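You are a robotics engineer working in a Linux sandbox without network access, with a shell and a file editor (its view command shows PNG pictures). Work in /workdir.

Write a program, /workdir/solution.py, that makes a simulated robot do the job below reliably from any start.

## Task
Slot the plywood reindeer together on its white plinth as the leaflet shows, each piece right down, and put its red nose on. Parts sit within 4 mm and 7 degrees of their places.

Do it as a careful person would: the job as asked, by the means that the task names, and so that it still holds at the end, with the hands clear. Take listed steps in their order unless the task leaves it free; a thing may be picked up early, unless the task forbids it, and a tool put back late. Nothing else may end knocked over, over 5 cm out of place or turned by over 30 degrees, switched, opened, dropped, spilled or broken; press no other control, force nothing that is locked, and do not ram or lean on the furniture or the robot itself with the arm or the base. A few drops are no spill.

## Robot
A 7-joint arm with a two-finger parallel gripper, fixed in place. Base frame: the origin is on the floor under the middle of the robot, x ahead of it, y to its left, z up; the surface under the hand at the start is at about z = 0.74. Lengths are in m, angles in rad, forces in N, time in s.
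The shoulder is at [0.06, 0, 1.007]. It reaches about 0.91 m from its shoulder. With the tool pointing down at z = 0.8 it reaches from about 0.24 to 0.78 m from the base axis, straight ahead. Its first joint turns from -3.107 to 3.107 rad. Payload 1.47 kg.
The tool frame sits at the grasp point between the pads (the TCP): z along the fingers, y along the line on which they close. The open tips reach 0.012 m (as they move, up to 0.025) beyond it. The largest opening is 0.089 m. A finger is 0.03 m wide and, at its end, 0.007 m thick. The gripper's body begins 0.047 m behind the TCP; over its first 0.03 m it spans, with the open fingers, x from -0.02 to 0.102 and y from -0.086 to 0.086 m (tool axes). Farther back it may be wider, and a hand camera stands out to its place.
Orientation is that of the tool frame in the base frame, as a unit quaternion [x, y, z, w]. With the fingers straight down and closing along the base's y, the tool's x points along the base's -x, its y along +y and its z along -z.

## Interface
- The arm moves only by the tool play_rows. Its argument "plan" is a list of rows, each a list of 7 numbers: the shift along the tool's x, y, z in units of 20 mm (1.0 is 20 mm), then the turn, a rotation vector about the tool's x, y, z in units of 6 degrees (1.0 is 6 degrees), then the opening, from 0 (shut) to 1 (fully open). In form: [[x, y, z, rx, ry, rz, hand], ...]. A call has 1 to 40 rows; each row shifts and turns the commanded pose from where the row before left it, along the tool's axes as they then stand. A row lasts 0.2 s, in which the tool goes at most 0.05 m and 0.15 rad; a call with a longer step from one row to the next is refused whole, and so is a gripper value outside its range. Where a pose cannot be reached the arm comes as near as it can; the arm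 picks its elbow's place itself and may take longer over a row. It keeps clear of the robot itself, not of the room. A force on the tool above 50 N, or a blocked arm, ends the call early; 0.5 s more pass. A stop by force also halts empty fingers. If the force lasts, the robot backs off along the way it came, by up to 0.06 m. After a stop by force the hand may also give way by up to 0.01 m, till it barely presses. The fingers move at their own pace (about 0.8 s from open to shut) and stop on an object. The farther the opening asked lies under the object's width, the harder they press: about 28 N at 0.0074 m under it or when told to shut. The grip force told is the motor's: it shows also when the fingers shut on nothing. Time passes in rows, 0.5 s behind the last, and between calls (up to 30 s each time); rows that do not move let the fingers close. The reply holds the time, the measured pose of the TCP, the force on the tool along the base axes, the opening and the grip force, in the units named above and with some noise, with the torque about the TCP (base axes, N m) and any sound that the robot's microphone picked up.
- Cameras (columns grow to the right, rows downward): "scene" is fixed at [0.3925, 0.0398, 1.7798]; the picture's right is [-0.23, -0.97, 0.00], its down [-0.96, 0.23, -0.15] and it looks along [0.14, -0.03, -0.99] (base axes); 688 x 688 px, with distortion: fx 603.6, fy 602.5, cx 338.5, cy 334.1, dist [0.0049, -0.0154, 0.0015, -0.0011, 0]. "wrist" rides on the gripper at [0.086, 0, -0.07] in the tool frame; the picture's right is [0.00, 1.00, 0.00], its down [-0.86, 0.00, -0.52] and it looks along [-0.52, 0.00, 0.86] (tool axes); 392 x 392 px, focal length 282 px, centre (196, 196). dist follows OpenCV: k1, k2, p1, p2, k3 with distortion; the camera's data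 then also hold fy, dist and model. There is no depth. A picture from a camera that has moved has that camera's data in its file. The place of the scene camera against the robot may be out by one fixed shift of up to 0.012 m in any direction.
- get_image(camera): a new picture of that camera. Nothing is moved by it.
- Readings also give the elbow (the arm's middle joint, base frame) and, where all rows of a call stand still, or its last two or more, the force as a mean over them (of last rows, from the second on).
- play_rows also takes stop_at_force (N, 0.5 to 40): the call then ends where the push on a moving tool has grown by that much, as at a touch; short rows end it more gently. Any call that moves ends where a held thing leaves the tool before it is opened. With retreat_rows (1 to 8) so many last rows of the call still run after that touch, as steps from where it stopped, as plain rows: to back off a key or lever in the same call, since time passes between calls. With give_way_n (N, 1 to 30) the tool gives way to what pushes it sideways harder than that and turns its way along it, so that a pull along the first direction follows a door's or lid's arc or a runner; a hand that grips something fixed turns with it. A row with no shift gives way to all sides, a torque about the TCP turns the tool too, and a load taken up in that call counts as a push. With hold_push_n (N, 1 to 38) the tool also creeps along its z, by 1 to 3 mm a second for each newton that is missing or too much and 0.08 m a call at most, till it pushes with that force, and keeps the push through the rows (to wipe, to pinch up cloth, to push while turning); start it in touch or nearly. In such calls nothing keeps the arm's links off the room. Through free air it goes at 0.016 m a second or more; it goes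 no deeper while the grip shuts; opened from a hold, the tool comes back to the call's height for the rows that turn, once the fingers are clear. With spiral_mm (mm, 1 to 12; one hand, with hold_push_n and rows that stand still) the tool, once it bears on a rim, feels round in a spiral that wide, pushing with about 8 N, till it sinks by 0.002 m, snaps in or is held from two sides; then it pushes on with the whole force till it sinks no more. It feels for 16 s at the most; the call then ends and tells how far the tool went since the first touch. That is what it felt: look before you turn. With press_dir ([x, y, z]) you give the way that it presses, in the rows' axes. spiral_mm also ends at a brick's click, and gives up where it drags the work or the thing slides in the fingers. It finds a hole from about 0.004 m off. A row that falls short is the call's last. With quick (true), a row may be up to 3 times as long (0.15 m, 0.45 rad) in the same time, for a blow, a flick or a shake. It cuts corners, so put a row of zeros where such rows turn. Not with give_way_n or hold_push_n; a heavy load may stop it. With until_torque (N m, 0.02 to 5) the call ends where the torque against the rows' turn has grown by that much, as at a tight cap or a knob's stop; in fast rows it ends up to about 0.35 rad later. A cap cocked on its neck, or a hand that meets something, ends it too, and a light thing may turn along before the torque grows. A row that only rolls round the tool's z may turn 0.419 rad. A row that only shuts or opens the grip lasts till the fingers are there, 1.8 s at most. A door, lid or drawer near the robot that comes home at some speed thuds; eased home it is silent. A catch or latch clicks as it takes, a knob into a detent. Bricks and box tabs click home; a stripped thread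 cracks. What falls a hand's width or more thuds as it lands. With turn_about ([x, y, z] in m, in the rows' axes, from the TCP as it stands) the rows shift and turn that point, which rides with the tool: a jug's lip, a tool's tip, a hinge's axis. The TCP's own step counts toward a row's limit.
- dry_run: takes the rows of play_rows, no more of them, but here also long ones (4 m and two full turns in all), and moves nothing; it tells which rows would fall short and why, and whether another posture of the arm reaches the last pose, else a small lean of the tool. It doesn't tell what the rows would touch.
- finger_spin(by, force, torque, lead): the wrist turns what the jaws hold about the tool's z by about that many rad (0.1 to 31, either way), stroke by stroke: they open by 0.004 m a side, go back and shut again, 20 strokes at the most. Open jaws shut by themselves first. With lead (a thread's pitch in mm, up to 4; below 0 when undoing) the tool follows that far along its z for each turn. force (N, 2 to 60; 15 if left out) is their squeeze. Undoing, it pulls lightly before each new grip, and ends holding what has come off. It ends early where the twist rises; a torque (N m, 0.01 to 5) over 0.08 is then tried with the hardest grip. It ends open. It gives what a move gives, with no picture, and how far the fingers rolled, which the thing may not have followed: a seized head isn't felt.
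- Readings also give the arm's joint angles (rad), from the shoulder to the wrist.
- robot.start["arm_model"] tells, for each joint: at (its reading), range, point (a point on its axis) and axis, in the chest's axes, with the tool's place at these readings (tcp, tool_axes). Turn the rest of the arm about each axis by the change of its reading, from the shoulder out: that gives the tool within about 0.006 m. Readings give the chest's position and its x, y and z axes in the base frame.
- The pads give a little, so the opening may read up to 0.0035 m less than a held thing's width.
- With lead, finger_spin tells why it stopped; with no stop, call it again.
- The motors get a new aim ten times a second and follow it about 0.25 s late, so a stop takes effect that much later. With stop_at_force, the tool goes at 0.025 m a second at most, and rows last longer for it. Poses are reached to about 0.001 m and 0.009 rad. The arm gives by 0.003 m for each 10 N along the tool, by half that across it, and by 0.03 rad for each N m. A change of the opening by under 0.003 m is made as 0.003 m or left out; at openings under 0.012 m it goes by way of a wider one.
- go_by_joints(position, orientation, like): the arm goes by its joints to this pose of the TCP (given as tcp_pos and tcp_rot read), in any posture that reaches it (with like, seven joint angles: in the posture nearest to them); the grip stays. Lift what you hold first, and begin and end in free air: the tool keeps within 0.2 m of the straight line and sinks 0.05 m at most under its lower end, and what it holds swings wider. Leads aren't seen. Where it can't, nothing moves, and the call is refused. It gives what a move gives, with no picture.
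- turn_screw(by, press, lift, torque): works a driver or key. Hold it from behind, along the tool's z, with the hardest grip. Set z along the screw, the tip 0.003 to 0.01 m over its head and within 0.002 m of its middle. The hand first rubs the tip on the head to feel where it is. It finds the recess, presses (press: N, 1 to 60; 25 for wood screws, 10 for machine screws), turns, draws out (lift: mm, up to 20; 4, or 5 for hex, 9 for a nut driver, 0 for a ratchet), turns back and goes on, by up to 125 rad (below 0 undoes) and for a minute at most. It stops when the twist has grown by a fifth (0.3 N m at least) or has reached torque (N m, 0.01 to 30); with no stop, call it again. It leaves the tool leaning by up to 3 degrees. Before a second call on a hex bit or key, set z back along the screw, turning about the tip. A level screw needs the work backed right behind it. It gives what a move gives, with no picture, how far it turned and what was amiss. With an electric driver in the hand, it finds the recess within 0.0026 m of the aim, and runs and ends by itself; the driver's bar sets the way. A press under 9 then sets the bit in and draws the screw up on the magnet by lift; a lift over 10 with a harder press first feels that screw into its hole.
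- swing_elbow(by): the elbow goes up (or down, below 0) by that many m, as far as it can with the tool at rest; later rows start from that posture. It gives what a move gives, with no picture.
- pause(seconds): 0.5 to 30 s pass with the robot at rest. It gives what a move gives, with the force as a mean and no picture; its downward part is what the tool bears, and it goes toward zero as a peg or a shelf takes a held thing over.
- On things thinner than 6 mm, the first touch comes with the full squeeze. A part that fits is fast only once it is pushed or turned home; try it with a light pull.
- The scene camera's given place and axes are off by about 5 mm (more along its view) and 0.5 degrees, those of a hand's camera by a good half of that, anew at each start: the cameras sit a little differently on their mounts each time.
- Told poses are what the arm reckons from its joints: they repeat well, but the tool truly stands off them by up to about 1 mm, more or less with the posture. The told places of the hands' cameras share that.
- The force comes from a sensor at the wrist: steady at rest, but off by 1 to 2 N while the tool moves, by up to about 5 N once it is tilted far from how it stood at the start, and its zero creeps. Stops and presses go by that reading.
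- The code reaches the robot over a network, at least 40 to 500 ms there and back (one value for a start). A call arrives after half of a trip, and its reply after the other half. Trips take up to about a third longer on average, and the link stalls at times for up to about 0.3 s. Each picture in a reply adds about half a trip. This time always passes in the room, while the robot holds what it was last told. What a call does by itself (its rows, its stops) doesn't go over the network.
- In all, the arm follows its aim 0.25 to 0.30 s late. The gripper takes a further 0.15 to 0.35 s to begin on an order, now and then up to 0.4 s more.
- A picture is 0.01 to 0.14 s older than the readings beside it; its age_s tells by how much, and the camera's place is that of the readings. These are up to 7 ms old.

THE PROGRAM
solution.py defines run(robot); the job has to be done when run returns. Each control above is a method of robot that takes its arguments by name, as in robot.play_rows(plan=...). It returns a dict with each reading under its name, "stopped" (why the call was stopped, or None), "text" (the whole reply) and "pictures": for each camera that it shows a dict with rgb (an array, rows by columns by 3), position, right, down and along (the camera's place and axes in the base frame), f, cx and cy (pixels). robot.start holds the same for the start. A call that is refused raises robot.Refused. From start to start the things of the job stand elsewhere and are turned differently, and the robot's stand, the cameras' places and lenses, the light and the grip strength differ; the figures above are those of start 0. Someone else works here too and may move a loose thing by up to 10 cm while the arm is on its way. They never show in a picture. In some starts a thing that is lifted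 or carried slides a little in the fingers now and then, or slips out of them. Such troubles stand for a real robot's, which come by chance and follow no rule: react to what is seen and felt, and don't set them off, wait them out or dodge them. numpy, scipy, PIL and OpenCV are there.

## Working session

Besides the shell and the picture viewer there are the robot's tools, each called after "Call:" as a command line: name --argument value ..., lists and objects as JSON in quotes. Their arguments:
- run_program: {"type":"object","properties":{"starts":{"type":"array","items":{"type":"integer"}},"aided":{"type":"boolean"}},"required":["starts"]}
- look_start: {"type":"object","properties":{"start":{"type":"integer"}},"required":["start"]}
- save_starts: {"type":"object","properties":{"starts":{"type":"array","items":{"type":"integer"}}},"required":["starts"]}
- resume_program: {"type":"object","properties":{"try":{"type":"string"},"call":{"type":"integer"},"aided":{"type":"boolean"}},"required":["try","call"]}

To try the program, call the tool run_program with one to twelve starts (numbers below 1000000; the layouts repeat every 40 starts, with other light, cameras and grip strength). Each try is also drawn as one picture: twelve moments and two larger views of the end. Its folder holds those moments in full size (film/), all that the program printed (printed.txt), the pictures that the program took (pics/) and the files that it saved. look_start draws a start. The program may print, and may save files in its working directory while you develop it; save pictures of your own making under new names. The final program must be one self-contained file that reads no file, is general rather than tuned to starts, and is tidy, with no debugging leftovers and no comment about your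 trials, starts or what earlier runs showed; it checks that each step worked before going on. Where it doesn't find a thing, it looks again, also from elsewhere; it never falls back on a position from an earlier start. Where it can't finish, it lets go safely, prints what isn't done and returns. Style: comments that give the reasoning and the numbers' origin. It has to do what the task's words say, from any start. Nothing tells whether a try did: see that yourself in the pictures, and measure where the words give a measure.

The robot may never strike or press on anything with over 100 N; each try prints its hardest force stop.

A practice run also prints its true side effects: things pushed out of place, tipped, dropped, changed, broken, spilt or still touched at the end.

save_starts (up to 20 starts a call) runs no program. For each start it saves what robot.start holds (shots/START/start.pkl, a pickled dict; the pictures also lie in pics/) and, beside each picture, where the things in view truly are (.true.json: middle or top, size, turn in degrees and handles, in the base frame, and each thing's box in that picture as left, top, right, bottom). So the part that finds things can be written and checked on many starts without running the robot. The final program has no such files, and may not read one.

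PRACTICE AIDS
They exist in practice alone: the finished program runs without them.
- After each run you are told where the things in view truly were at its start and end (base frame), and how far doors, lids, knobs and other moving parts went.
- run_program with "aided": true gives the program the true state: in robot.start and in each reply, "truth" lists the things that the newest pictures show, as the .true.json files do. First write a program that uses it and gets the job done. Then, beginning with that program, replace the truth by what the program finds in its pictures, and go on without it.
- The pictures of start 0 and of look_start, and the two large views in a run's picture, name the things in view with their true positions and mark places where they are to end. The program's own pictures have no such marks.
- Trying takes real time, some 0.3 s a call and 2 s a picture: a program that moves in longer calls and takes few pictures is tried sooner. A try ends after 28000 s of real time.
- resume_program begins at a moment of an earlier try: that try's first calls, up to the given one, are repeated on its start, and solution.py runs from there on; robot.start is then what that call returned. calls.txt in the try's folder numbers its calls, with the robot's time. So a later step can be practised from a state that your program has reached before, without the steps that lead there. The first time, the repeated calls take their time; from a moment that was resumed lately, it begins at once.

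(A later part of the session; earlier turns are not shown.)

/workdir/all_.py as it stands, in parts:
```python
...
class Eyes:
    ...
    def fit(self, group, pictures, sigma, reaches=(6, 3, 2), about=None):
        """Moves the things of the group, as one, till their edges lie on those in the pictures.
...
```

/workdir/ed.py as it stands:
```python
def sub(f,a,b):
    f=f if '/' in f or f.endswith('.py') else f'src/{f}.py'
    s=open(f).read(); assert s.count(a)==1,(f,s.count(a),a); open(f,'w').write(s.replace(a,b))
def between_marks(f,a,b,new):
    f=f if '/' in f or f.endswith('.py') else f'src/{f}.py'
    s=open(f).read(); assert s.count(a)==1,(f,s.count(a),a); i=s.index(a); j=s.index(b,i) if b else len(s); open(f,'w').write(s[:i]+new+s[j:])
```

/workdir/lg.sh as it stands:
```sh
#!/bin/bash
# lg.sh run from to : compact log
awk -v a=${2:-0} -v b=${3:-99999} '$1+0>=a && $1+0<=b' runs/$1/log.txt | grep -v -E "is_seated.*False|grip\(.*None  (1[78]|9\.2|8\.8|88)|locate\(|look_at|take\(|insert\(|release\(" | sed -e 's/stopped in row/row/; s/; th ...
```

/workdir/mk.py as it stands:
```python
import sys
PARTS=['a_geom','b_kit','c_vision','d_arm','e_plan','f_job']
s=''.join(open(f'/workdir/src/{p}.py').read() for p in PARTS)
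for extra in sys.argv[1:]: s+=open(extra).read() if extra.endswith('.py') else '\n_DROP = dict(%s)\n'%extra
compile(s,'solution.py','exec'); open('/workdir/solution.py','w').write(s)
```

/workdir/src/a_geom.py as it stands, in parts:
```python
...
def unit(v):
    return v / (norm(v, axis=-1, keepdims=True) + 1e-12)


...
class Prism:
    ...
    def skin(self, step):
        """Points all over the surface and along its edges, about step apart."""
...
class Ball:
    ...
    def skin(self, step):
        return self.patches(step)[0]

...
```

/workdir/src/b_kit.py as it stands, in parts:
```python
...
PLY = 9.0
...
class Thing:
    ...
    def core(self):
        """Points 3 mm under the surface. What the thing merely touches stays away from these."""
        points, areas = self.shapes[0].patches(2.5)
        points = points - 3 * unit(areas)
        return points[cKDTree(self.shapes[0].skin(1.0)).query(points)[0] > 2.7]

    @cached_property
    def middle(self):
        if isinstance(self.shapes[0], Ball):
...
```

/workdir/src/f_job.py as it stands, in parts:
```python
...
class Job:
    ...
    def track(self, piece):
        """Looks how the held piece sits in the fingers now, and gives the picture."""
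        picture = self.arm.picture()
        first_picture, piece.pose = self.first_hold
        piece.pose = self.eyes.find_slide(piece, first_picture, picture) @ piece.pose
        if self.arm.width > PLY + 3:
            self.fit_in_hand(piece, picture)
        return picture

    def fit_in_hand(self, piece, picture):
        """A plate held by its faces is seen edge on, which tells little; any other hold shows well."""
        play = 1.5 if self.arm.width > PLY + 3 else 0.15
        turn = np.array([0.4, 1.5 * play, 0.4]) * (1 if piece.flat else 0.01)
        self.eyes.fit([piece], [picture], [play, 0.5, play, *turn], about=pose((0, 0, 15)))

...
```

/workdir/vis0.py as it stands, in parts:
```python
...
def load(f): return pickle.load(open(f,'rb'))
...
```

Call:
run_program --starts '[4,21,3,2]' --aided true

```text
start 4: the program ran to its end; ended at 439 s after 260 calls; force stops 0; side effects: none; picture: runs/029_start4/film.png
truly, at the start (base frame, m): pair of reindeer legs middle [0.567, 0.385, 0.8], turned -90.0 degrees; pair of reindeer legs middle [0.567, 0.325, 0.8], turned -90.0 degrees; reindeer body middle [0.697, 0.312, 0.812], turned -90.0 degrees; reindeer saddle middle [0.567, -0.195, 0.772], turned -90.0 degrees; reindeer ears middle [0.567, -0.26, 0.764], turned -90.0 degrees; reindeer antlers middle [0.567, -0.13, 0.794], turned -90.0 degrees; reindeer nose middle [0.687, -0.165, 0.766], turned -90.0 degrees; reindeer plinth middle [0.582, 0.06, 0.762], turned -90.0 degrees; reindeer work board middle [0.637, 0.06, 0.752], turned -90.0 degrees; reindeer leaflet middle [0.896, 0.049, 0.873], turned -90.0 degrees
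truly, at the end (base frame, m): pair of reindeer legs middle [0.581, 0.104, 0.814], turned -90.0 degrees; pair of reindeer legs middle [0.582, 0.014, 0.814], turned -90.0 degrees; reindeer body middle [0.581, 0.037, 0.884], turned -90.0 degrees; reindeer saddle middle [0.581, 0.067, 0.865], turned -90.0 degrees; reindeer ears middle [0.581, -0.001, 0.94], turned -89.0 degrees; reindeer antlers middle [0.582, -0.025, 0.967], turned -90.0 degrees; reindeer nose middle [0.582, -0.064, 0.934], turned -155.0 degrees; reindeer plinth middle [0.582, 0.06, 0.762], turned -90.0 degrees; reindeer work board middle [0.637, 0.06, 0.752], turned -90.0 degrees; reindeer leaflet middle [0.896, 0.049, 0.873], turned -90.0 degrees
The reindeer is finished.

start 21: the program ran to its end; ended at 438 s after 260 calls; force stops 0; side effects: none; picture: runs/029_start21/film.png
truly, at the start (base frame, m): pair of reindeer legs middle [0.567, 0.435, 0.8], turned -90.0 degrees; pair of reindeer legs middle [0.567, 0.375, 0.8], turned -90.0 degrees; reindeer body middle [0.697, 0.362, 0.812], turned -90.0 degrees; reindeer saddle middle [0.567, -0.145, 0.772], turned -90.0 degrees; reindeer ears middle [0.567, -0.21, 0.764], turned -90.0 degrees; reindeer antlers middle [0.567, -0.08, 0.794], turned -90.0 degrees; reindeer nose middle [0.687, -0.115, 0.766], turned -90.0 degrees; reindeer plinth middle [0.582, 0.11, 0.762], turned -90.0 degrees; reindeer work board middle [0.637, 0.11, 0.752], turned -90.0 degrees
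truly, at the end (base frame, m): pair of reindeer legs middle [0.582, 0.066, 0.814], turned -90.0 degrees; pair of reindeer legs middle [0.582, 0.156, 0.814], turned -90.0 degrees; reindeer body middle [0.582, 0.088, 0.884], turned -90.0 degrees; reindeer saddle middle [0.582, 0.119, 0.865], turned -89.0 degrees; reindeer ears middle [0.582, 0.051, 0.94], turned -90.0 degrees; reindeer antlers middle [0.581, 0.027, 0.967], turned -90.0 degrees; reindeer nose middle [0.581, -0.012, 0.934], turned -152.0 degrees; reindeer plinth middle [0.582, 0.11, 0.762], turned -90.0 degrees; reindeer work board middle [0.637, 0.11, 0.752], turned -90.0 degrees; reindeer leaflet middle [0.892, 0.11, 0.873], turned -90.0 degrees
The reindeer is finished.

start 3: the program ran to its end; ended at 501 s after 305 calls; force stops 0; side effects: none; picture: runs/029_start3/film.png
truly, at the start (base frame, m): pair of reindeer legs middle [0.617, 0.385, 0.8], turned -90.0 degrees; pair of reindeer legs middle [0.617, 0.325, 0.8], turned -90.0 degrees; reindeer body middle [0.747, 0.312, 0.812], turned -90.0 degrees; reindeer saddle middle [0.617, -0.195, 0.772], turned -90.0 degrees; reindeer ears middle [0.617, -0.26, 0.764], turned -90.0 degrees; reindeer antlers middle [0.617, -0.13, 0.794], turned -90.0 degrees; reindeer nose middle [0.737, -0.165, 0.766], turned -90.0 degrees; reindeer plinth middle [0.632, 0.06, 0.762], turned -90.0 degrees
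truly, at the end (base frame, m): pair of reindeer legs middle [0.632, 0.105, 0.814], turned -90.0 degrees; pair of reindeer legs middle [0.632, 0.015, 0.814], turned -90.0 degrees; reindeer body middle [0.632, 0.037, 0.884], turned -90.0 degrees; reindeer saddle middle [0.632, 0.068, 0.865], turned -90.0 degrees; reindeer ears middle [0.632, 0.0, 0.94], turned -90.0 degrees; reindeer antlers middle [0.632, -0.024, 0.967], turned -90.0 degrees; reindeer nose middle [0.632, -0.063, 0.934], turned -154.0 degrees; reindeer plinth middle [0.632, 0.06, 0.762], turned -90.0 degrees; reindeer work board middle [0.687, 0.06, 0.752], turned -90.0 degrees
Setback: stopped in row 5: the held thing left the tool; the commanded pose is now the measured one
The reindeer is finished.

start 2: the program ran to its end; ended at 536 s after 307 calls; force stops 0; side effects: none; picture: runs/029_start2/film.png
truly, at the start (base frame, m): pair of reindeer legs middle [0.567, 0.285, 0.8], turned -90.0 degrees; pair of reindeer legs middle [0.567, 0.225, 0.8], turned -90.0 degrees; reindeer body middle [0.697, 0.212, 0.812], turned -90.0 degrees; reindeer saddle middle [0.567, -0.295, 0.772], turned -90.0 degrees; reindeer ears middle [0.567, -0.36, 0.764], turned -90.0 degrees; reindeer antlers middle [0.567, -0.23, 0.794], turned -90.0 degrees; reindeer nose middle [0.687, -0.265, 0.766], turned -90.0 degrees; reindeer plinth middle [0.582, -0.04, 0.762], turned -90.0 degrees; reindeer work board middle [0.637, -0.04, 0.752], turned -90.0 degrees
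truly, at the end (base frame, m): pair of reindeer legs middle [0.583, -0.086, 0.814], turned -90.0 degrees; pair of reindeer legs middle [0.583, 0.004, 0.814], turned -90.0 degrees; reindeer body middle [0.583, -0.064, 0.884], turned -90.0 degrees; reindeer saddle middle [0.583, -0.034, 0.865], turned 90.0 degrees; reindeer ears middle [0.583, -0.101, 0.94], turned -90.0 degrees; reindeer antlers middle [0.584, -0.126, 0.967], turned -90.0 degrees; reindeer nose middle [0.584, -0.165, 0.934], turned -152.0 degrees; reindeer plinth middle [0.583, -0.041, 0.762], turned -90.0 degrees; reindeer work board middle [0.637, -0.04, 0.752], turned -90.0 degrees; reindeer leaflet middle [0.899, -0.012, 0.873], turned -91.0 degrees
Setback: stopped in row 13: the held thing left the tool; the commanded pose is now the measured one
The reindeer is finished.
```

```bash
cd /workdir && sed -i 's/|insert\\(|release\\(/|insert\\(|release\\(|guarded False/' lg.sh && ./lg.sh 029_start2 270 540 170; grep -o '"reindeer leaflet[^}]*' shots/2/pics/*.true.json shots/2/*.true.json 2>/dev/null | head -2
```

```text
 289.9 c166 fit plinth++ [#39 #40] 0.85 moved[ 0.2 -0.3 -0.3 -0.1 -0.1 -0.1]
 289.9 c166 fit body [#39 #40] 0.94 moved[ 1. -0.5 -0.2 -0.1 0.1 0.1]
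 289.9 c166 locate -> None body: [583.8 -64.6 884.9] yaw-90.0 tilt0.1 err[ 0.8 -0.6 0.9] T:yaw-90.0 tilt0
 289.9 c166 is_seated(body) -> True 
 303.8 c172 fit saddle [#41 #42] 0.98 moved[-0.6 0.5 -2.3 -0.8 -1. -0. ]
 303.8 c172 locate -> None saddle: [ 567.4 -295.5 772.3] yaw0.3 tilt1.1 err[ 0.4 -0.5 0.3] T:yaw-90.0 tilt0
 303.8 c173 choose(saddle) -> [<SEAT grip(w57 c80 tip[ 0. -11.5 11.8] z[ 0. 5. -9.]) to [583.8 -11.3 872.6] spin91 lean30> 25] 
 306.1 c174 grip(66.40) -> None 66.8
 309.0 c177 fit saddle [#43] 0.93 moved[-0.5 0.1 0.4 -0. 0.2 -0. ]
 315.3 c180 grip(0) -> None 58.0
 315.3 c181 fit saddle [#44] 0.98 moved[ 1.4 -0.1 -0.5 -1.9 0.2 -0. ]
 317.6 c183 fit saddle [#45] 0.96 moved[-0.3 0. -0.5 3.4 0.3 -0.1]
 317.6 c183 track(saddle) -> #45 slid[-0.3 0. -0.5] [ 3.4 0.3 -0.1] saddle*: [ 567. -297.5 797.8] yaw0.0 tilt0.8 err[-0. -2.5 0.8] T:yaw-90.0 tilt0
 332.1 c188 fit saddle [#46] 0.96 moved[-1.1 0. -0.1 -0.1 0.4 -0. ]
 332.1 c188 track(saddle) -> #46 slid[-1.1 0. -0.1] [-0.1 0.4 -0. ] saddle*: [583.4 -35. 912.9] yaw180.0 tilt3.8 err[0.4 1. 0.9] T:yaw90.0 tilt2
 332.1 c188 fit plinth+++ [#46] 0.88 moved[-0.1 0.7 -0. -0. 0.1 0.1]
 332.1 c188 fit body [#46] 0.89 moved[-0. 0.3 0.2 0.1 -0.1 0. ]
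 339.2 c191 grip(67.00) -> None 67.2
 350.9 c199 fit plinth+++ [#47 #48] 0.87 moved[ 0.2 -0.7 0.4 0.1 -0. 0. ]
 350.9 c199 fit body [#47 #48] 0.91 moved[ 0. -0. 0.1 -0. -0.1 0.1]
 350.9 c199 fit saddle [#47 #48] 0.98 moved[-0.2 -1.2 0.5 0. 0. 0.1]
 350.9 c199 locate -> None saddle: [583.5 -33.8 865.9] yaw-179.7 tilt0.1 err[0.5 0.2 0.9] T:yaw90.0 tilt0
 350.9 c199 is_seated(saddle) -> True 
 363.0 c205 fit ears [#49 #50] 0.99 moved[-0.8 0.4 -2.5 1.1 0.1 0.1]
 363.0 c205 locate -> None ears: [ 567.2 -360.5 764.8] yaw-179.9 tilt1.3 err[ 0.2 -0.5 0.8] T:yaw-90.0 tilt0
 363.0 c206 choose(ears) -> [<SEAT grip(w9 c0 tip[-23. 0. 11.5] z[ 0. 0. -10.]) to [ 606.7 -101.2 962.6] spin10 lean0> 25] 
 368.7 c210 fit ears [#51] 0.94 moved[ 0.1 0.1 0. 0. -0.1 0.4]
 374.2 c214 fit ears [#52] 0.96 moved[-0.1 0.1 -0.1 -0. -0.1 0.3]
 376.6 c216 track(ears) -> #53 slid[0. 0. 0.] [ 0. 0. -0.] ears*: [ 567.5 -360.4 789.7] yaw-179.2 tilt1.4 err[ 0.5 -0.4 0.7] T:yaw-89.0 tilt1
 385.1 c220 track(ears) -> #54 slid[0. 0. 0.] [ 0. 0. -0.] ears*: [ 583.1 -100.6 974.1] yaw-179.6 tilt0.3 err[ 0.1 -0.6 0.1] T:yaw-90.0 tilt0
 385.1 c220 fit plinth++++ [#54] 0.93 moved[ 0.1 -0.6 0.3 -0. -0. 0. ]
 385.1 c220 fit body [#54] 0.96 moved[-0. -0. -0.1 -0. -0.1 0. ]
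 404.2 c231 fit plinth++++ [#55 #56] 0.95 moved[-0.1 0. -0.1 0. 0. -0.1]
 404.2 c231 fit body [#55 #56] 0.92 moved[-0.1 -0.2 -0.2 -0.1 0. -0.1]
 404.2 c231 fit ears [#55 #56] 0.94 moved[-0.4 0.1 -1. 0.9 0.2 -0.2]
 404.2 c231 locate -> None ears: [ 583.6 -101.8 941.1] yaw-179.8 tilt1.1 err[0.6 0.2 1.1] T:yaw-90.0 tilt0
 404.2 c231 is_seated(ears) -> True 
 415.2 c237 fit antlers [#57 #58] 0.90 moved[-0.4 0. -1.2 0.4 0.1 0.1]
 415.2 c237 locate -> None antlers: [ 567.3 -230.7 795.1] yaw-179.9 tilt0.2 err[ 0.3 -0.7 1.1] T:yaw-90.0 tilt0
 415.2 c238 choose(antlers) -> [<SEAT grip(w9 c6 tip[22. 0. 32.] z[ 0. 0. -10.]) to [ 561.7 -126.2 979.5] spin13 lean0> 25] 
 422.6 c242 fit antlers [#59] 0.86 moved[ 0. 0.4 -0. 0. -0. 0.1]
 429.4 c245 grip(0) -> None 8.9
 429.4 c246 fit antlers [#60] 0.88 moved[-0. -0.3 -0.1 0.3 0.1 0.1]
 431.7 c248 track(antlers) -> #61 slid[0. 0. 0.] [0. 0. 0.] antlers*: [ 567.8 -229.7 820.7] yaw-179.6 tilt0.5 err[0.8 0.3 0.7] T:yaw-90.0 tilt0
 439.4 c252 track(antlers) -> #62 slid[0. 0. 0.] [0. 0. 0.] antlers*: [ 584. -126. 1002.9] yaw-179.8 tilt0.3 err[-0. 0. 0.9] T:yaw-90.0 tilt1
 439.4 c252 fit plinth+++++ [#62] 0.90 moved[ 0.5 -0.1 0.5 0. -0.1 -0. ]
 439.4 c252 fit body [#62] 0.94 moved[-0.1 0.1 -0.1 0.2 0.1 0.1]
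 461.6 c263 fit plinth+++++ [#63 #64] 0.91 moved[-0.5 -0. -0. -0.1 0.1 0.1]
 461.6 c263 fit body [#63 #64] 0.87 moved[-0.1 0. -0.3 0.2 0.1 -0.1]
 461.6 c263 fit antlers [#63 #64] 0.88 moved[ 0. -0.1 -0.6 -0.1 -0.1 0.1]
 461.6 c263 locate -> None antlers: [ 583.8 -126.2 968. ] yaw-179.6 tilt0.2 err[ 0.8 -0.2 1. ] T:yaw-90.0 tilt0
 461.6 c263 is_seated(antlers) -> True 
 473.4 c269 fit nose [#65 #66] 0.99 moved[-0.5 0.5 -1.8 0. 0. 0. ]
 473.4 c269 locate -> None nose: [ 687.2 -265.5 766.8] yaw-22.6 tilt0.0 err[ 0.2 -0.5 0.8] T:yaw-90.0 tilt0
 473.4 c270 choose(nose) -> [<SEAT grip(w21 c15 tip[ 0. -0. 4.] z[ 0. -0. -10.]) to [ 583.5 -164.2 954.9] spin-66 lean0> 5] 
 476.0 c271 grip(30.00) -> None 29.5
 480.7 c274 fit nose [#67] 0.98 moved[-0.1 0.1 -0. 0. 0. 0. ]
 486.6 c277 grip(0) -> None 19.9
 486.6 c278 fit nose [#68] 0.42 moved[-0.5 -0.1 -0. -0. 0. 0. ]
 488.1 c280 fit nose [#69] 0.64 moved[-0.7 0. 0.4 -0. 0. 0. ]
 488.1 c280 track(nose) -> #69 slid[-0.7 0. 0.4] [-0. 0. 0.] nose*: [ 686.2 -265.1 771.6] yaw-22.7 tilt0.1 err[-0.8 -0.1 0.6] T:yaw-90.0 tilt0
 496.9 c284 fit nose [#70] 0.86 moved[-0.7 0. 0.4 -0. 0. 0. ]
 496.9 c284 track(nose) -> #70 slid[-0.7 0. 0.4] [-0. 0. 0.] nose*: [ 583.2 -164.7 956.6] yaw-89.7 tilt0.3 err[0.2 1.3 0.6] T:yaw-156.0 tilt0
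 496.9 c284 fit plinth++++++ [#70] 0.83 moved[-0.4 -0.6 0. -0.1 -0.1 -0.1]
 496.9 c284 fit body [#70] 0.87 moved[-0.2 -0.2 -0. -0.3 -0. 0. ]
 502.2 c287 grip(28.90) -> None 29.3
 511.9 c295 fit plinth++++++ [#71 #72] 0.87 moved[-1.1 0. -0.3 -0.1 -0. 0.1]
 511.9 c295 fit body [#71 #72] 0.90 moved[-0.2 -0.1 -0.1 0.2 0. 0.1]
 511.9 c295 fit nose [#71 #72] 0.94 moved[ 0.1 -0.1 -1.3 -0. -0. 0. ]
 511.9 c295 locate -> None nose: [ 583.5 -164.7 934.3] yaw-89.8 tilt0.0 err[-0.5 0.3 0.3] T:yaw-152.0 tilt0
 511.9 c295 is_seated(nose) -> True 
 511.9 c295 inspect()
 528.6 c304 fit plinth+++++++ [#73 #74 #75] 0.85 moved[ 1. 1.5 -0. 0. 0.1 -0. ]
 528.6 c304 fit body [#73 #74 #75] 0.92 moved[ 0.2 0. -0.1 -0.1 -0.1 0. ]
 528.6 c304 fit front legs [#73 #74 #75] 0.98 moved[ 0.3 -0.1 -1.3 0. 0. 0. ]
 528.6 c304 is_seated(front legs) -> True 
 528.6 c304 fit hind legs [#73 #74 #75] 0.98 moved[ 0.4 -0.2 -1. -0.2 0.1 -0.2]
 528.6 c304 is_seated(hind legs) -> True 
 528.6 c304 fit body [#73 #74 #75] 0.93 moved[ 0.1 -0. -0.2 -0. -0. -0. ]
 528.6 c304 is_seated(body) -> True 
 528.6 c304 fit saddle [#73 #74 #75] 0.99 moved[-0.6 -0. -1.3 -0.2 0.2 0.4]
 528.6 c304 is_seated(saddle) -> True 
 528.6 c304 fit ears [#73 #74 #75] 0.83 moved[-0.5 -0.5 -0.5 0.7 0.1 0.3]
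 528.6 c304 is_seated(ears) -> True 
 528.6 c304 fit antlers [#73 #74 #75] 0.76 moved[ 0.3 -0.3 0.3 -0.2 -0. 0.3]
 528.6 c304 is_seated(antlers) -> True 
 528.6 c304 fit nose [#73 #74 #75] 0.91 moved[ 0. -0.8 0.2 0. 0. 0. ]
 528.6 c304 is_seated(nose) -> True 
 528.6 c304 inspect -> True (1.2s) 
 528.6 c304 finish()
 535.6 c307 END cpu 27
```

View /workdir/runs/029_start2/film.png

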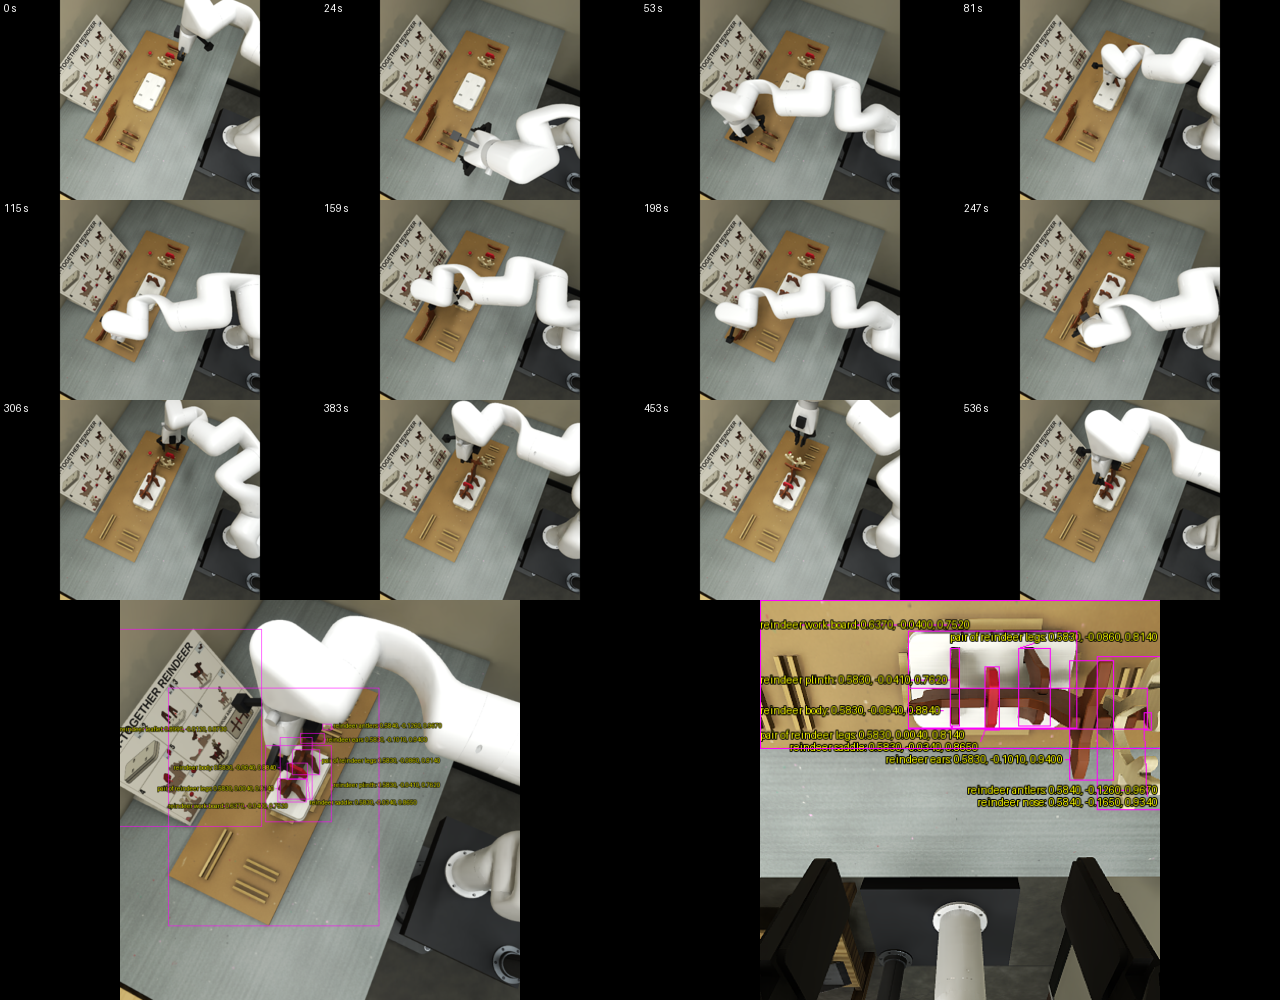

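```bash
cd /workdir && python3 - <<'E'
import pickle
d=pickle.load(open('runs/029_start2/rec.pkl','rb')); last={}
for i,e in enumerate(d['pics']):
    for x in e['truth'] or []:
        if 'leaflet' in x['name'] or 'plinth' in x['name']:
            v=(x['centre'],x.get('yaw'))
            if last.get(x['name'])!=v: print(i,x['name'],v); last[x['name']]=v
E
./lg.sh 029_start2 130 290 170
```

```text
1 reindeer plinth ([0.582, -0.04, 0.762], -90.0)
3 reindeer leaflet ([0.899, -0.012, 0.873], -91.0)
20 reindeer plinth ([0.583, -0.041, 0.762], -90.0)
 131.4 c78 !stopped row 5: the force on the tool changed by as much as was asked [ 0.3 -0.1 -0.2]
 133.2 c78 guarded True off [ 0.3 -0.3 8.4] [ 0.3 -0.1 -0.2]
 151.1 c79 feel_for_hole() -> None [582.8 3.7 832.8]
 166.9 c88 fit plinth+ [#20 #21] 0.96 moved[ 0.7 -1.4 -0.1 -0. 0. -0.2]
 166.9 c88 fit hind legs [#20 #21] 0.98 moved[ 0.7 -1.3 -0. 0. 0.2 0. ]
 166.9 c88 locate -> None hind legs: [583.1 3.7 814.8] yaw-179.8 tilt0.2 err[ 0.1 -0.3 0.8] T:yaw-90.0 tilt0
 166.9 c88 is_seated(hind legs) -> True 
 175.1 c94 fit body [#22 #23] 0.95 moved[-1. -0.4 -1.4 -0.9 -0.1 -0. ]
 175.1 c94 locate -> None body: [697. 210.8 813.2] yaw-89.8 tilt0.2 err[ 0. -1.2 1.2] T:yaw-90.0 tilt0
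 175.1 c95 choose(body) -> [<SEAT grip(w9 c0 tip[ 2. 0. 21.] z[ 0. 0. -10.]) to [583.2 -43.4 867.5] spin94 lean0> 25] 
 189.6 c100 fit body [#24] 0.92 moved[ 0.4 -0.1 0. 0.4 0.2 -0. ]
 195.6 c104 fit body [#25] 0.91 moved[ 0.1 -0. -0. 0. -0.1 0.1]
 197.9 c106 track(body) -> #26 slid[0. 0. 0.] [ 0. 0. -0.] body*: [697.7 210.5 838.7] yaw-89.7 tilt0.3 err[ 0.7 -1.5 1.7] T:yaw-90.0 tilt0
 197.9 c108 !stopped row 13: the held thing left the tool [-0.5 0. 0. ]
 197.9 c108 !sound ['heard: thud']
 202.8 c109 grip(9.00) -> None 10.0
 204.7 c110 look_round()
 235.1 c134 survey() -> [#27 #28 #29 #30 #31 #32] 
 235.1 c134 fit plinth++ [#27 #28 #29 #30 #31 #32] 0.92 moved[ 0.6 -0.4 1.1 0.2 -0.1 -0. ]
 235.1 c134 search(body, [#27 #28 #29 #30 #31 #32]) -> 0.92 (2.1s) body: [665.5 127. 814.3] yaw-88.9 tilt0.5 err[ 1.5 -1. 2.3] T:yaw-89.0 tilt0
 235.1 c134 fit front legs [#27 #28 #29 #30 #31 #32] 0.93 moved[-0.2 0. -0.9 -0.1 -0.4 -0.1]
 235.1 c134 fit hind legs [#27 #28 #29 #30 #31 #32] 0.92 moved[-0.2 -0.1 -0.8 0. -0.1 -0.3]
 235.1 c134 fit antlers [#27 #28 #29 #30 #31 #32] 0.83 moved[ 0.3 -0.3 -0.8 0.1 0.1 0.2]
 235.1 c134 fit saddle [#27 #28 #29 #30 #31 #32] 0.94 moved[ 0.2 -0.3 -1.6 0.1 -0.1 -0.1]
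 235.1 c134 fit ears [#27 #28 #29 #30 #31 #32] 0.83 moved[ 0.3 -0.2 -0.5 -0.6 -0. -0.1]
 235.1 c134 fit nose [#27 #28 #29 #30 #31 #32] 1.00 moved[ 0.3 -0.2 -0.5 0. 0. 0. ]
 247.2 c140 fit body [#33 #34] 0.94 moved[-0.6 0.6 -1.4 -0.1 0.2 0. ]
 247.2 c140 locate -> None body: [664.9 127.6 812.9] yaw-88.9 tilt0.3 err[ 0.9 -0.4 0.9] T:yaw-89.0 tilt0
 247.2 c141 choose(body) -> [<SEAT grip(w9 c0 tip[ 2. 0. 21.] z[ 0. 0. -10.]) to [583.5 -43.6 868.6] spin94 lean0> 25] 
 253.4 c145 fit body [#35] 0.88 moved[0. 0.5 0.1 0. 0.2 0.1]
 259.2 c148 grip(0) -> None 8.9
 259.2 c149 fit body [#36] 0.71 moved[ 0.1 -0.1 -0. 0.1 -0. 0.2]
 261.6 c151 track(body) -> #37 slid[0. 0. 0.] [ 0. 0. -0.] body*: [664.7 128.2 837.7] yaw-88.6 tilt0.2 err[0.7 0.2 0.7] T:yaw-89.0 tilt0
 269.1 c155 track(body) -> #38 slid[0. 0. 0.] [ 0. 0. -0.] body*: [582. -64.7 939.2] yaw-90.5 tilt0.2 err[-0. 0.3 0.2] T:yaw-91.0 tilt0
 269.1 c155 fit plinth++ [#38] 0.97 moved[-0.7 1.1 -0.8 -0. 0.1 0. ]
 289.9 c166 fit plinth++ [#39 #40] 0.85 moved[ 0.2 -0.3 -0.3 -0.1 -0.1 -0.1]
 289.9 c166 fit body [#39 #40] 0.94 moved[ 1. -0.5 -0.2 -0.1 0.1 0.1]
 289.9 c166 locate -> None body: [583.8 -64.6 884.9] yaw-90.0 tilt0.1 err[ 0.8 -0.6 0.9] T:yaw-90.0 tilt0
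 289.9 c166 is_seated(body) -> True 
```

```bash
cd /workdir && python3 - <<'E'
from ed import *
sub('b_kit','''        points = points - 3 * unit(areas)
        return points[cKDTree(self.shapes[0].skin(1.0)).query(points)[0] > 2.7]
''','''        points = points - 3 * unit(areas)
        if isinstance(self.shapes[0], Ball):
            return points[areas[:, 2] > 0]  # the lower half has the hole for a peg
        return points[cKDTree(self.shapes[0].skin(1.0)).query(points)[0] > 2.7]
''')
sub('f_job','''        if self.arm.width > PLY + 3:
            self.fit_in_hand(piece, picture)
''','''        self.fit_in_hand(piece, picture)
''')
sub('f_job','''        """A plate held by its faces is seen edge on, which tells little; any other hold shows well."""
        play = 1.5 if self.arm.width > PLY + 3 else 0.15
''','''        """Only a plate that is held by its edges shows well enough to be moved far by the fit."""
        play = 1.5 if piece.flat and self.arm.width > PLY + 3 else 0.15
''')
E
python3 mk.py all=0.45 harness.py
```

```text
(no output)
```

Call:
run_program --starts '[0,1,4,5,6,7]' --aided true

```text
start 0: the program ran to its end; ended at 1285 s after 957 calls; force stops 0; side effects: none; picture: runs/030_start0/film.png
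truly, at the start (base frame, m): pair of reindeer legs middle [0.567, 0.335, 0.8], turned -90.0 degrees; pair of reindeer legs middle [0.567, 0.275, 0.8], turned -90.0 degrees; reindeer body middle [0.697, 0.262, 0.812], turned -90.0 degrees; reindeer saddle middle [0.567, -0.245, 0.772], turned -90.0 degrees; reindeer ears middle [0.567, -0.31, 0.764], turned -90.0 degrees; reindeer antlers middle [0.567, -0.18, 0.794], turned -90.0 degrees; reindeer nose middle [0.687, -0.215, 0.766], turned -90.0 degrees; reindeer plinth middle [0.582, 0.01, 0.762], turned -90.0 degrees; reindeer work board middle [0.637, 0.01, 0.752], turned -90.0 degrees
truly, at the end (base frame, m): pair of reindeer legs middle [0.582, 0.054, 0.814], turned -89.0 degrees; pair of reindeer legs middle [0.582, -0.036, 0.814], turned -90.0 degrees; reindeer body middle [0.582, -0.013, 0.884], turned -89.0 degrees; reindeer saddle middle [0.583, 0.017, 0.865], turned -89.0 degrees; reindeer ears middle [0.583, -0.051, 0.94], turned -89.0 degrees; reindeer antlers middle [0.583, -0.075, 0.967], turned 91.0 degrees; reindeer plinth middle [0.582, 0.009, 0.762], turned -89.0 degrees; reindeer work board middle [0.637, 0.01, 0.752], turned -90.0 degrees; reindeer leaflet middle [0.896, 0.057, 0.873], turned -89.0 degrees
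Setback: forced drop of front legs at 1.00
Setback: stopped in row 5: the held thing left the tool; the commanded pose is now the measured one
Setback: forced drop of body at 0.32
Setback: stopped in row 3: the arm was blocked; the commanded pose is now the measured one
Setback: forced drop of antlers at 0.46
Setback: forced drop of nose at 0.39
Setback: the nose was not found
Setback: the nose was not found
Setback: the nose was not found
Setback: the nose was not found
Setback: the nose was not found
Setback: the nose was not found
Setback: the nose was not found
Setback: the nose was not found
Setback: the nose was not found
Setback: the nose was not found
Setback: the nose was not found
Setback: the nose was not found
Setback: the nose was not found
Setback: the nose was not found
Setback: the nose was not found
Setback: the nose was not found
Setback: the nose was not found
Setback: the nose was not found
Setback: the nose was not found
Setback: the nose was not found
Setback: the nose was not found
Setback: the nose was not found
Setback: the nose was not found
Setback: the nose was not found
Not done. Not in place: nose

start 1: the program ran to its end; ended at 1975 s after 1160 calls; force stops 0; side effects: none; picture: runs/030_start1/film.png
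truly, at the start (base frame, m): pair of reindeer legs middle [0.567, 0.285, 0.8], turned -90.0 degrees; pair of reindeer legs middle [0.567, 0.225, 0.8], turned -90.0 degrees; reindeer body middle [0.697, 0.212, 0.812], turned -90.0 degrees; reindeer saddle middle [0.567, -0.295, 0.772], turned -90.0 degrees; reindeer ears middle [0.567, -0.36, 0.764], turned -90.0 degrees; reindeer antlers middle [0.567, -0.23, 0.794], turned -90.0 degrees; reindeer nose middle [0.687, -0.265, 0.766], turned -90.0 degrees; reindeer plinth middle [0.582, -0.04, 0.762], turned -90.0 degrees
truly, at the end (base frame, m): pair of reindeer legs middle [0.582, -0.085, 0.814], turned -90.0 degrees; pair of reindeer legs middle [0.581, 0.005, 0.814], turned -90.0 degrees; reindeer body middle [0.582, -0.063, 0.884], turned -90.0 degrees; reindeer saddle middle [0.581, -0.032, 0.865], turned 90.0 degrees; reindeer ears middle [0.572, -0.249, 0.783], turned 17.0 degrees; reindeer antlers middle [0.567, -0.235, 0.794], turned -89.0 degrees; reindeer nose middle [0.687, -0.265, 0.766], turned -90.0 degrees; reindeer plinth middle [0.582, -0.04, 0.762], turned -90.0 degrees; reindeer work board middle [0.637, -0.04, 0.752], turned -90.0 degrees; reindeer leaflet middle [0.894, -0.071, 0.873], turned -90.0 degrees
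Setback: forced drop of body at 0.41
Setback: forced drop of saddle at 0.85
Setback: stopped in row 5: the held thing left the tool; the commanded pose is now the measured one
Setback: there is no room to set the saddle down
Setback: stopped in row 22: the held thing left the tool; the commanded pose is now the measured one
Setback: forced drop of ears at 0.73
Setback: there is no room to take the ears
Setback: there is no room to take the ears
Setback: there is no room to take the ears
Setback: there is no room to take the ears
Setback: there is no room to take the ears
Setback: there is no room to take the ears
Setback: there is no room to take the ears
Setback: there is no room to take the ears
Setback: there is no room to take the ears
Setback: there is no room to take the ears
Setback: there is no room to take the ears
Setback: there is no room to take the ears
Setback: there is no room to take the ears
Setback: there is no room to take the ears
Setback: there is no room to take the ears
Setback: there is no room to take the ears
Setback: there is no room to take the ears
Setback: there is no room to take the ears
Setback: there is no room to take the ears
Setback: there is no room to take the ears
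Setback: there is no room to take the ears
Setback: there is no room to take the ears
Setback: there is no room to take the ears
Setback: there is no room to take the ears
Setback: there is no room to take the ears
Not done. Not in place: ears, antlers, nose

start 4: the program ran to its end; ended at 1824 s after 1799 calls; force stops 0; side effects: deer antlers is still touched; picture: runs/030_start4/film.png
truly, at the start (base frame, m): pair of reindeer legs middle [0.567, 0.385, 0.8], turned -90.0 degrees; pair of reindeer legs middle [0.567, 0.325, 0.8], turned -90.0 degrees; reindeer body middle [0.697, 0.312, 0.812], turned -90.0 degrees; reindeer saddle middle [0.567, -0.195, 0.772], turned -90.0 degrees; reindeer ears middle [0.567, -0.26, 0.764], turned -90.0 degrees; reindeer antlers middle [0.567, -0.13, 0.794], turned -90.0 degrees; reindeer nose middle [0.687, -0.165, 0.766], turned -90.0 degrees; reindeer plinth middle [0.582, 0.06, 0.762], turned -90.0 degrees; reindeer work board middle [0.637, 0.06, 0.752], turned -90.0 degrees; reindeer leaflet middle [0.896, 0.049, 0.873], turned -90.0 degrees
truly, at the end (base frame, m): pair of reindeer legs middle [0.582, 0.106, 0.814], turned -90.0 degrees; pair of reindeer legs middle [0.582, 0.015, 0.814], turned -90.0 degrees; reindeer body middle [0.582, 0.038, 0.884], turned -90.0 degrees; reindeer saddle middle [0.583, 0.068, 0.865], turned -90.0 degrees; reindeer ears middle [0.582, 0.001, 0.94], turned -90.0 degrees; reindeer antlers middle [0.187, -0.088, 0.744], turned -2.0 degrees; reindeer plinth middle [0.582, 0.061, 0.762], turned -90.0 degrees; reindeer work board middle [0.637, 0.061, 0.752], turned -90.0 degrees; reindeer leaflet middle [0.896, 0.049, 0.873], turned -90.0 degrees
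Setback: forced drop of saddle at 0.00
Setback: forced drop of ears at 0.20
Setback: the fingers closed to 0 mm, not 19
Setback: stopped in row 4: the held thing left the tool; the commanded pose is now the measured one
Setback: forced drop of antlers at 1.00
Setback: the antlers was not found
Setback: the antlers was not found
Setback: there is no room to take the antlers
Setback: there is no room to take the antlers
Setback: there is no room to take the antlers
Setback: there is no room to take the antlers
Setback: there is no room to take the antlers
Setback: there is no room to take the antlers
Setback: there is no room to take the antlers
Setback: there is no room to take the antlers
Setback: there is no room to take the antlers
Setback: there is no room to take the antlers
Setback: there is no room to take the antlers
Setback: there is no room to take the antlers
Setback: there is no room to take the antlers
Setback: the fingers closed to 0 mm, not 32
Setback: there is no room to take the antlers
Setback: there is no room to take the antlers
Setback: there is no room to take the antlers
Setback: there is no room to take the antlers
Setback: the fingers closed to 0 mm, not 32
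Setback: there is no room to take the antlers
Setback: there is no room to take the antlers
Setback: there is no room to take the antlers
Setback: there is no room to take the antlers
Not done. Not in place: antlers, nose

start 5: the program ran to its end; ended at 637 s after 354 calls; force stops 0; side effects: none; picture: runs/030_start5/film.png
truly, at the start (base frame, m): pair of reindeer legs middle [0.567, 0.385, 0.8], turned -90.0 degrees; pair of reindeer legs middle [0.567, 0.325, 0.8], turned -90.0 degrees; reindeer body middle [0.697, 0.312, 0.812], turned -90.0 degrees; reindeer saddle middle [0.567, -0.195, 0.772], turned -90.0 degrees; reindeer ears middle [0.567, -0.26, 0.764], turned -90.0 degrees; reindeer antlers middle [0.567, -0.13, 0.794], turned -90.0 degrees; reindeer nose middle [0.687, -0.165, 0.766], turned -90.0 degrees; reindeer plinth middle [0.582, 0.06, 0.762], turned -90.0 degrees
truly, at the end (base frame, m): pair of reindeer legs middle [0.582, 0.104, 0.814], turned -90.0 degrees; pair of reindeer legs middle [0.581, 0.014, 0.814], turned -90.0 degrees; reindeer body middle [0.581, 0.036, 0.884], turned -90.0 degrees; reindeer saddle middle [0.582, 0.066, 0.865], turned -90.0 degrees; reindeer ears middle [0.581, -0.002, 0.94], turned -90.0 degrees; reindeer antlers middle [0.581, -0.025, 0.967], turned -90.0 degrees; reindeer nose middle [0.581, -0.064, 0.934], turned -154.0 degrees; reindeer plinth middle [0.581, 0.059, 0.762], turned -90.0 degrees; reindeer work board middle [0.637, 0.06, 0.752], turned -90.0 degrees; reindeer leaflet middle [0.896, 0.111, 0.873], turned -89.0 degrees
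Setback: forced drop of front legs at 0.41
Setback: forced drop of ears at 0.01
The reindeer is finished.

start 6: the program ran to its end; ended at 3892 s after 2413 calls; force stops 0; side effects: none; picture: runs/030_start6/film.png
truly, at the start (base frame, m): pair of reindeer legs middle [0.617, 0.385, 0.8], turned -90.0 degrees; pair of reindeer legs middle [0.617, 0.325, 0.8], turned -90.0 degrees; reindeer body middle [0.747, 0.312, 0.812], turned -90.0 degrees; reindeer saddle middle [0.617, -0.195, 0.772], turned -90.0 degrees; reindeer ears middle [0.617, -0.26, 0.764], turned -90.0 degrees; reindeer antlers middle [0.617, -0.13, 0.794], turned -90.0 degrees; reindeer nose middle [0.737, -0.165, 0.766], turned -90.0 degrees; reindeer plinth middle [0.632, 0.06, 0.762], turned -90.0 degrees; reindeer work board middle [0.687, 0.06, 0.752], turned -90.0 degrees
truly, at the end (base frame, m): pair of reindeer legs middle [0.632, 0.105, 0.814], turned -90.0 degrees; pair of reindeer legs middle [0.632, 0.015, 0.814], turned -90.0 degrees; reindeer body middle [0.632, 0.037, 0.884], turned -90.0 degrees; reindeer saddle middle [0.632, 0.068, 0.865], turned -90.0 degrees; reindeer ears middle [0.632, 0.0, 0.94], turned -90.0 degrees; reindeer antlers middle [0.631, -0.024, 0.967], turned -90.0 degrees; reindeer nose middle [0.429, -0.147, 0.75], turned 118.0 degrees; reindeer plinth middle [0.632, 0.06, 0.762], turned -90.0 degrees; reindeer work board middle [0.687, 0.06, 0.752], turned -90.0 degrees
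Setback: forced drop of front legs at 0.39
Setback: forced drop of ears at 0.78
Setback: forced drop of nose at 0.37
Setback: stopped in row 25: the held thing left the tool; the commanded pose is now the measured one
Setback: stopped in row 40: the held thing left the tool; the commanded pose is now the measured one
Setback: stopped in row 22: the held thing left the tool; the commanded pose is now the measured one
Setback: stopped in row 34: the held thing left the tool; the commanded pose is now the measured one
Setback: stopped in row 5: the held thing left the tool; the commanded pose is now the measured one
Setback: stopped in row 4: the held thing left the tool; the commanded pose is now the measured one
Setback: stopped in row 20: the held thing left the tool; the commanded pose is now the measured one
Setback: stopped in row 24: the held thing left the tool; the commanded pose is now the measured one
Setback: stopped in row 19: the held thing left the tool; the commanded pose is now the measured one
Setback: stopped in row 15: the held thing left the tool; the commanded pose is now the measured one
Setback: stopped in row 14: the held thing left the tool; the commanded pose is now the measured one
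Not done. Not in place: nose

start 7: the program ran to its end; ended at 923 s after 505 calls; force stops 0; side effects: none; picture: runs/030_start7/film.png
truly, at the start (base frame, m): pair of reindeer legs middle [0.567, 0.285, 0.8], turned -90.0 degrees; pair of reindeer legs middle [0.567, 0.225, 0.8], turned -90.0 degrees; reindeer body middle [0.697, 0.212, 0.812], turned -90.0 degrees; reindeer saddle middle [0.567, -0.295, 0.772], turned -90.0 degrees; reindeer ears middle [0.567, -0.36, 0.764], turned -90.0 degrees; reindeer antlers middle [0.567, -0.23, 0.794], turned -90.0 degrees; reindeer nose middle [0.687, -0.265, 0.766], turned -90.0 degrees; reindeer plinth middle [0.582, -0.04, 0.762], turned -90.0 degrees; reindeer work board middle [0.637, -0.04, 0.752], turned -90.0 degrees
truly, at the end (base frame, m): pair of reindeer legs middle [0.582, -0.085, 0.814], turned 90.0 degrees; pair of reindeer legs middle [0.582, 0.005, 0.814], turned -90.0 degrees; reindeer body middle [0.581, -0.063, 0.884], turned -90.0 degrees; reindeer saddle middle [0.581, -0.032, 0.865], turned -90.0 degrees; reindeer ears middle [0.581, -0.1, 0.94], turned -91.0 degrees; reindeer antlers middle [0.581, -0.124, 0.967], turned 91.0 degrees; reindeer nose middle [0.581, -0.163, 0.934], turned -153.0 degrees; reindeer plinth middle [0.582, -0.04, 0.762], turned -90.0 degrees; reindeer work board middle [0.637, -0.04, 0.752], turned -90.0 degrees; reindeer leaflet middle [0.892, -0.04, 0.873], turned -90.0 degrees
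Setback: forced drop of front legs at 0.62
Setback: forced drop of body at 1.00
Setback: forced drop of ears at 0.75
Setback: forced drop of antlers at 0.13
Setback: the antlers was not found
The reindeer is finished.
```

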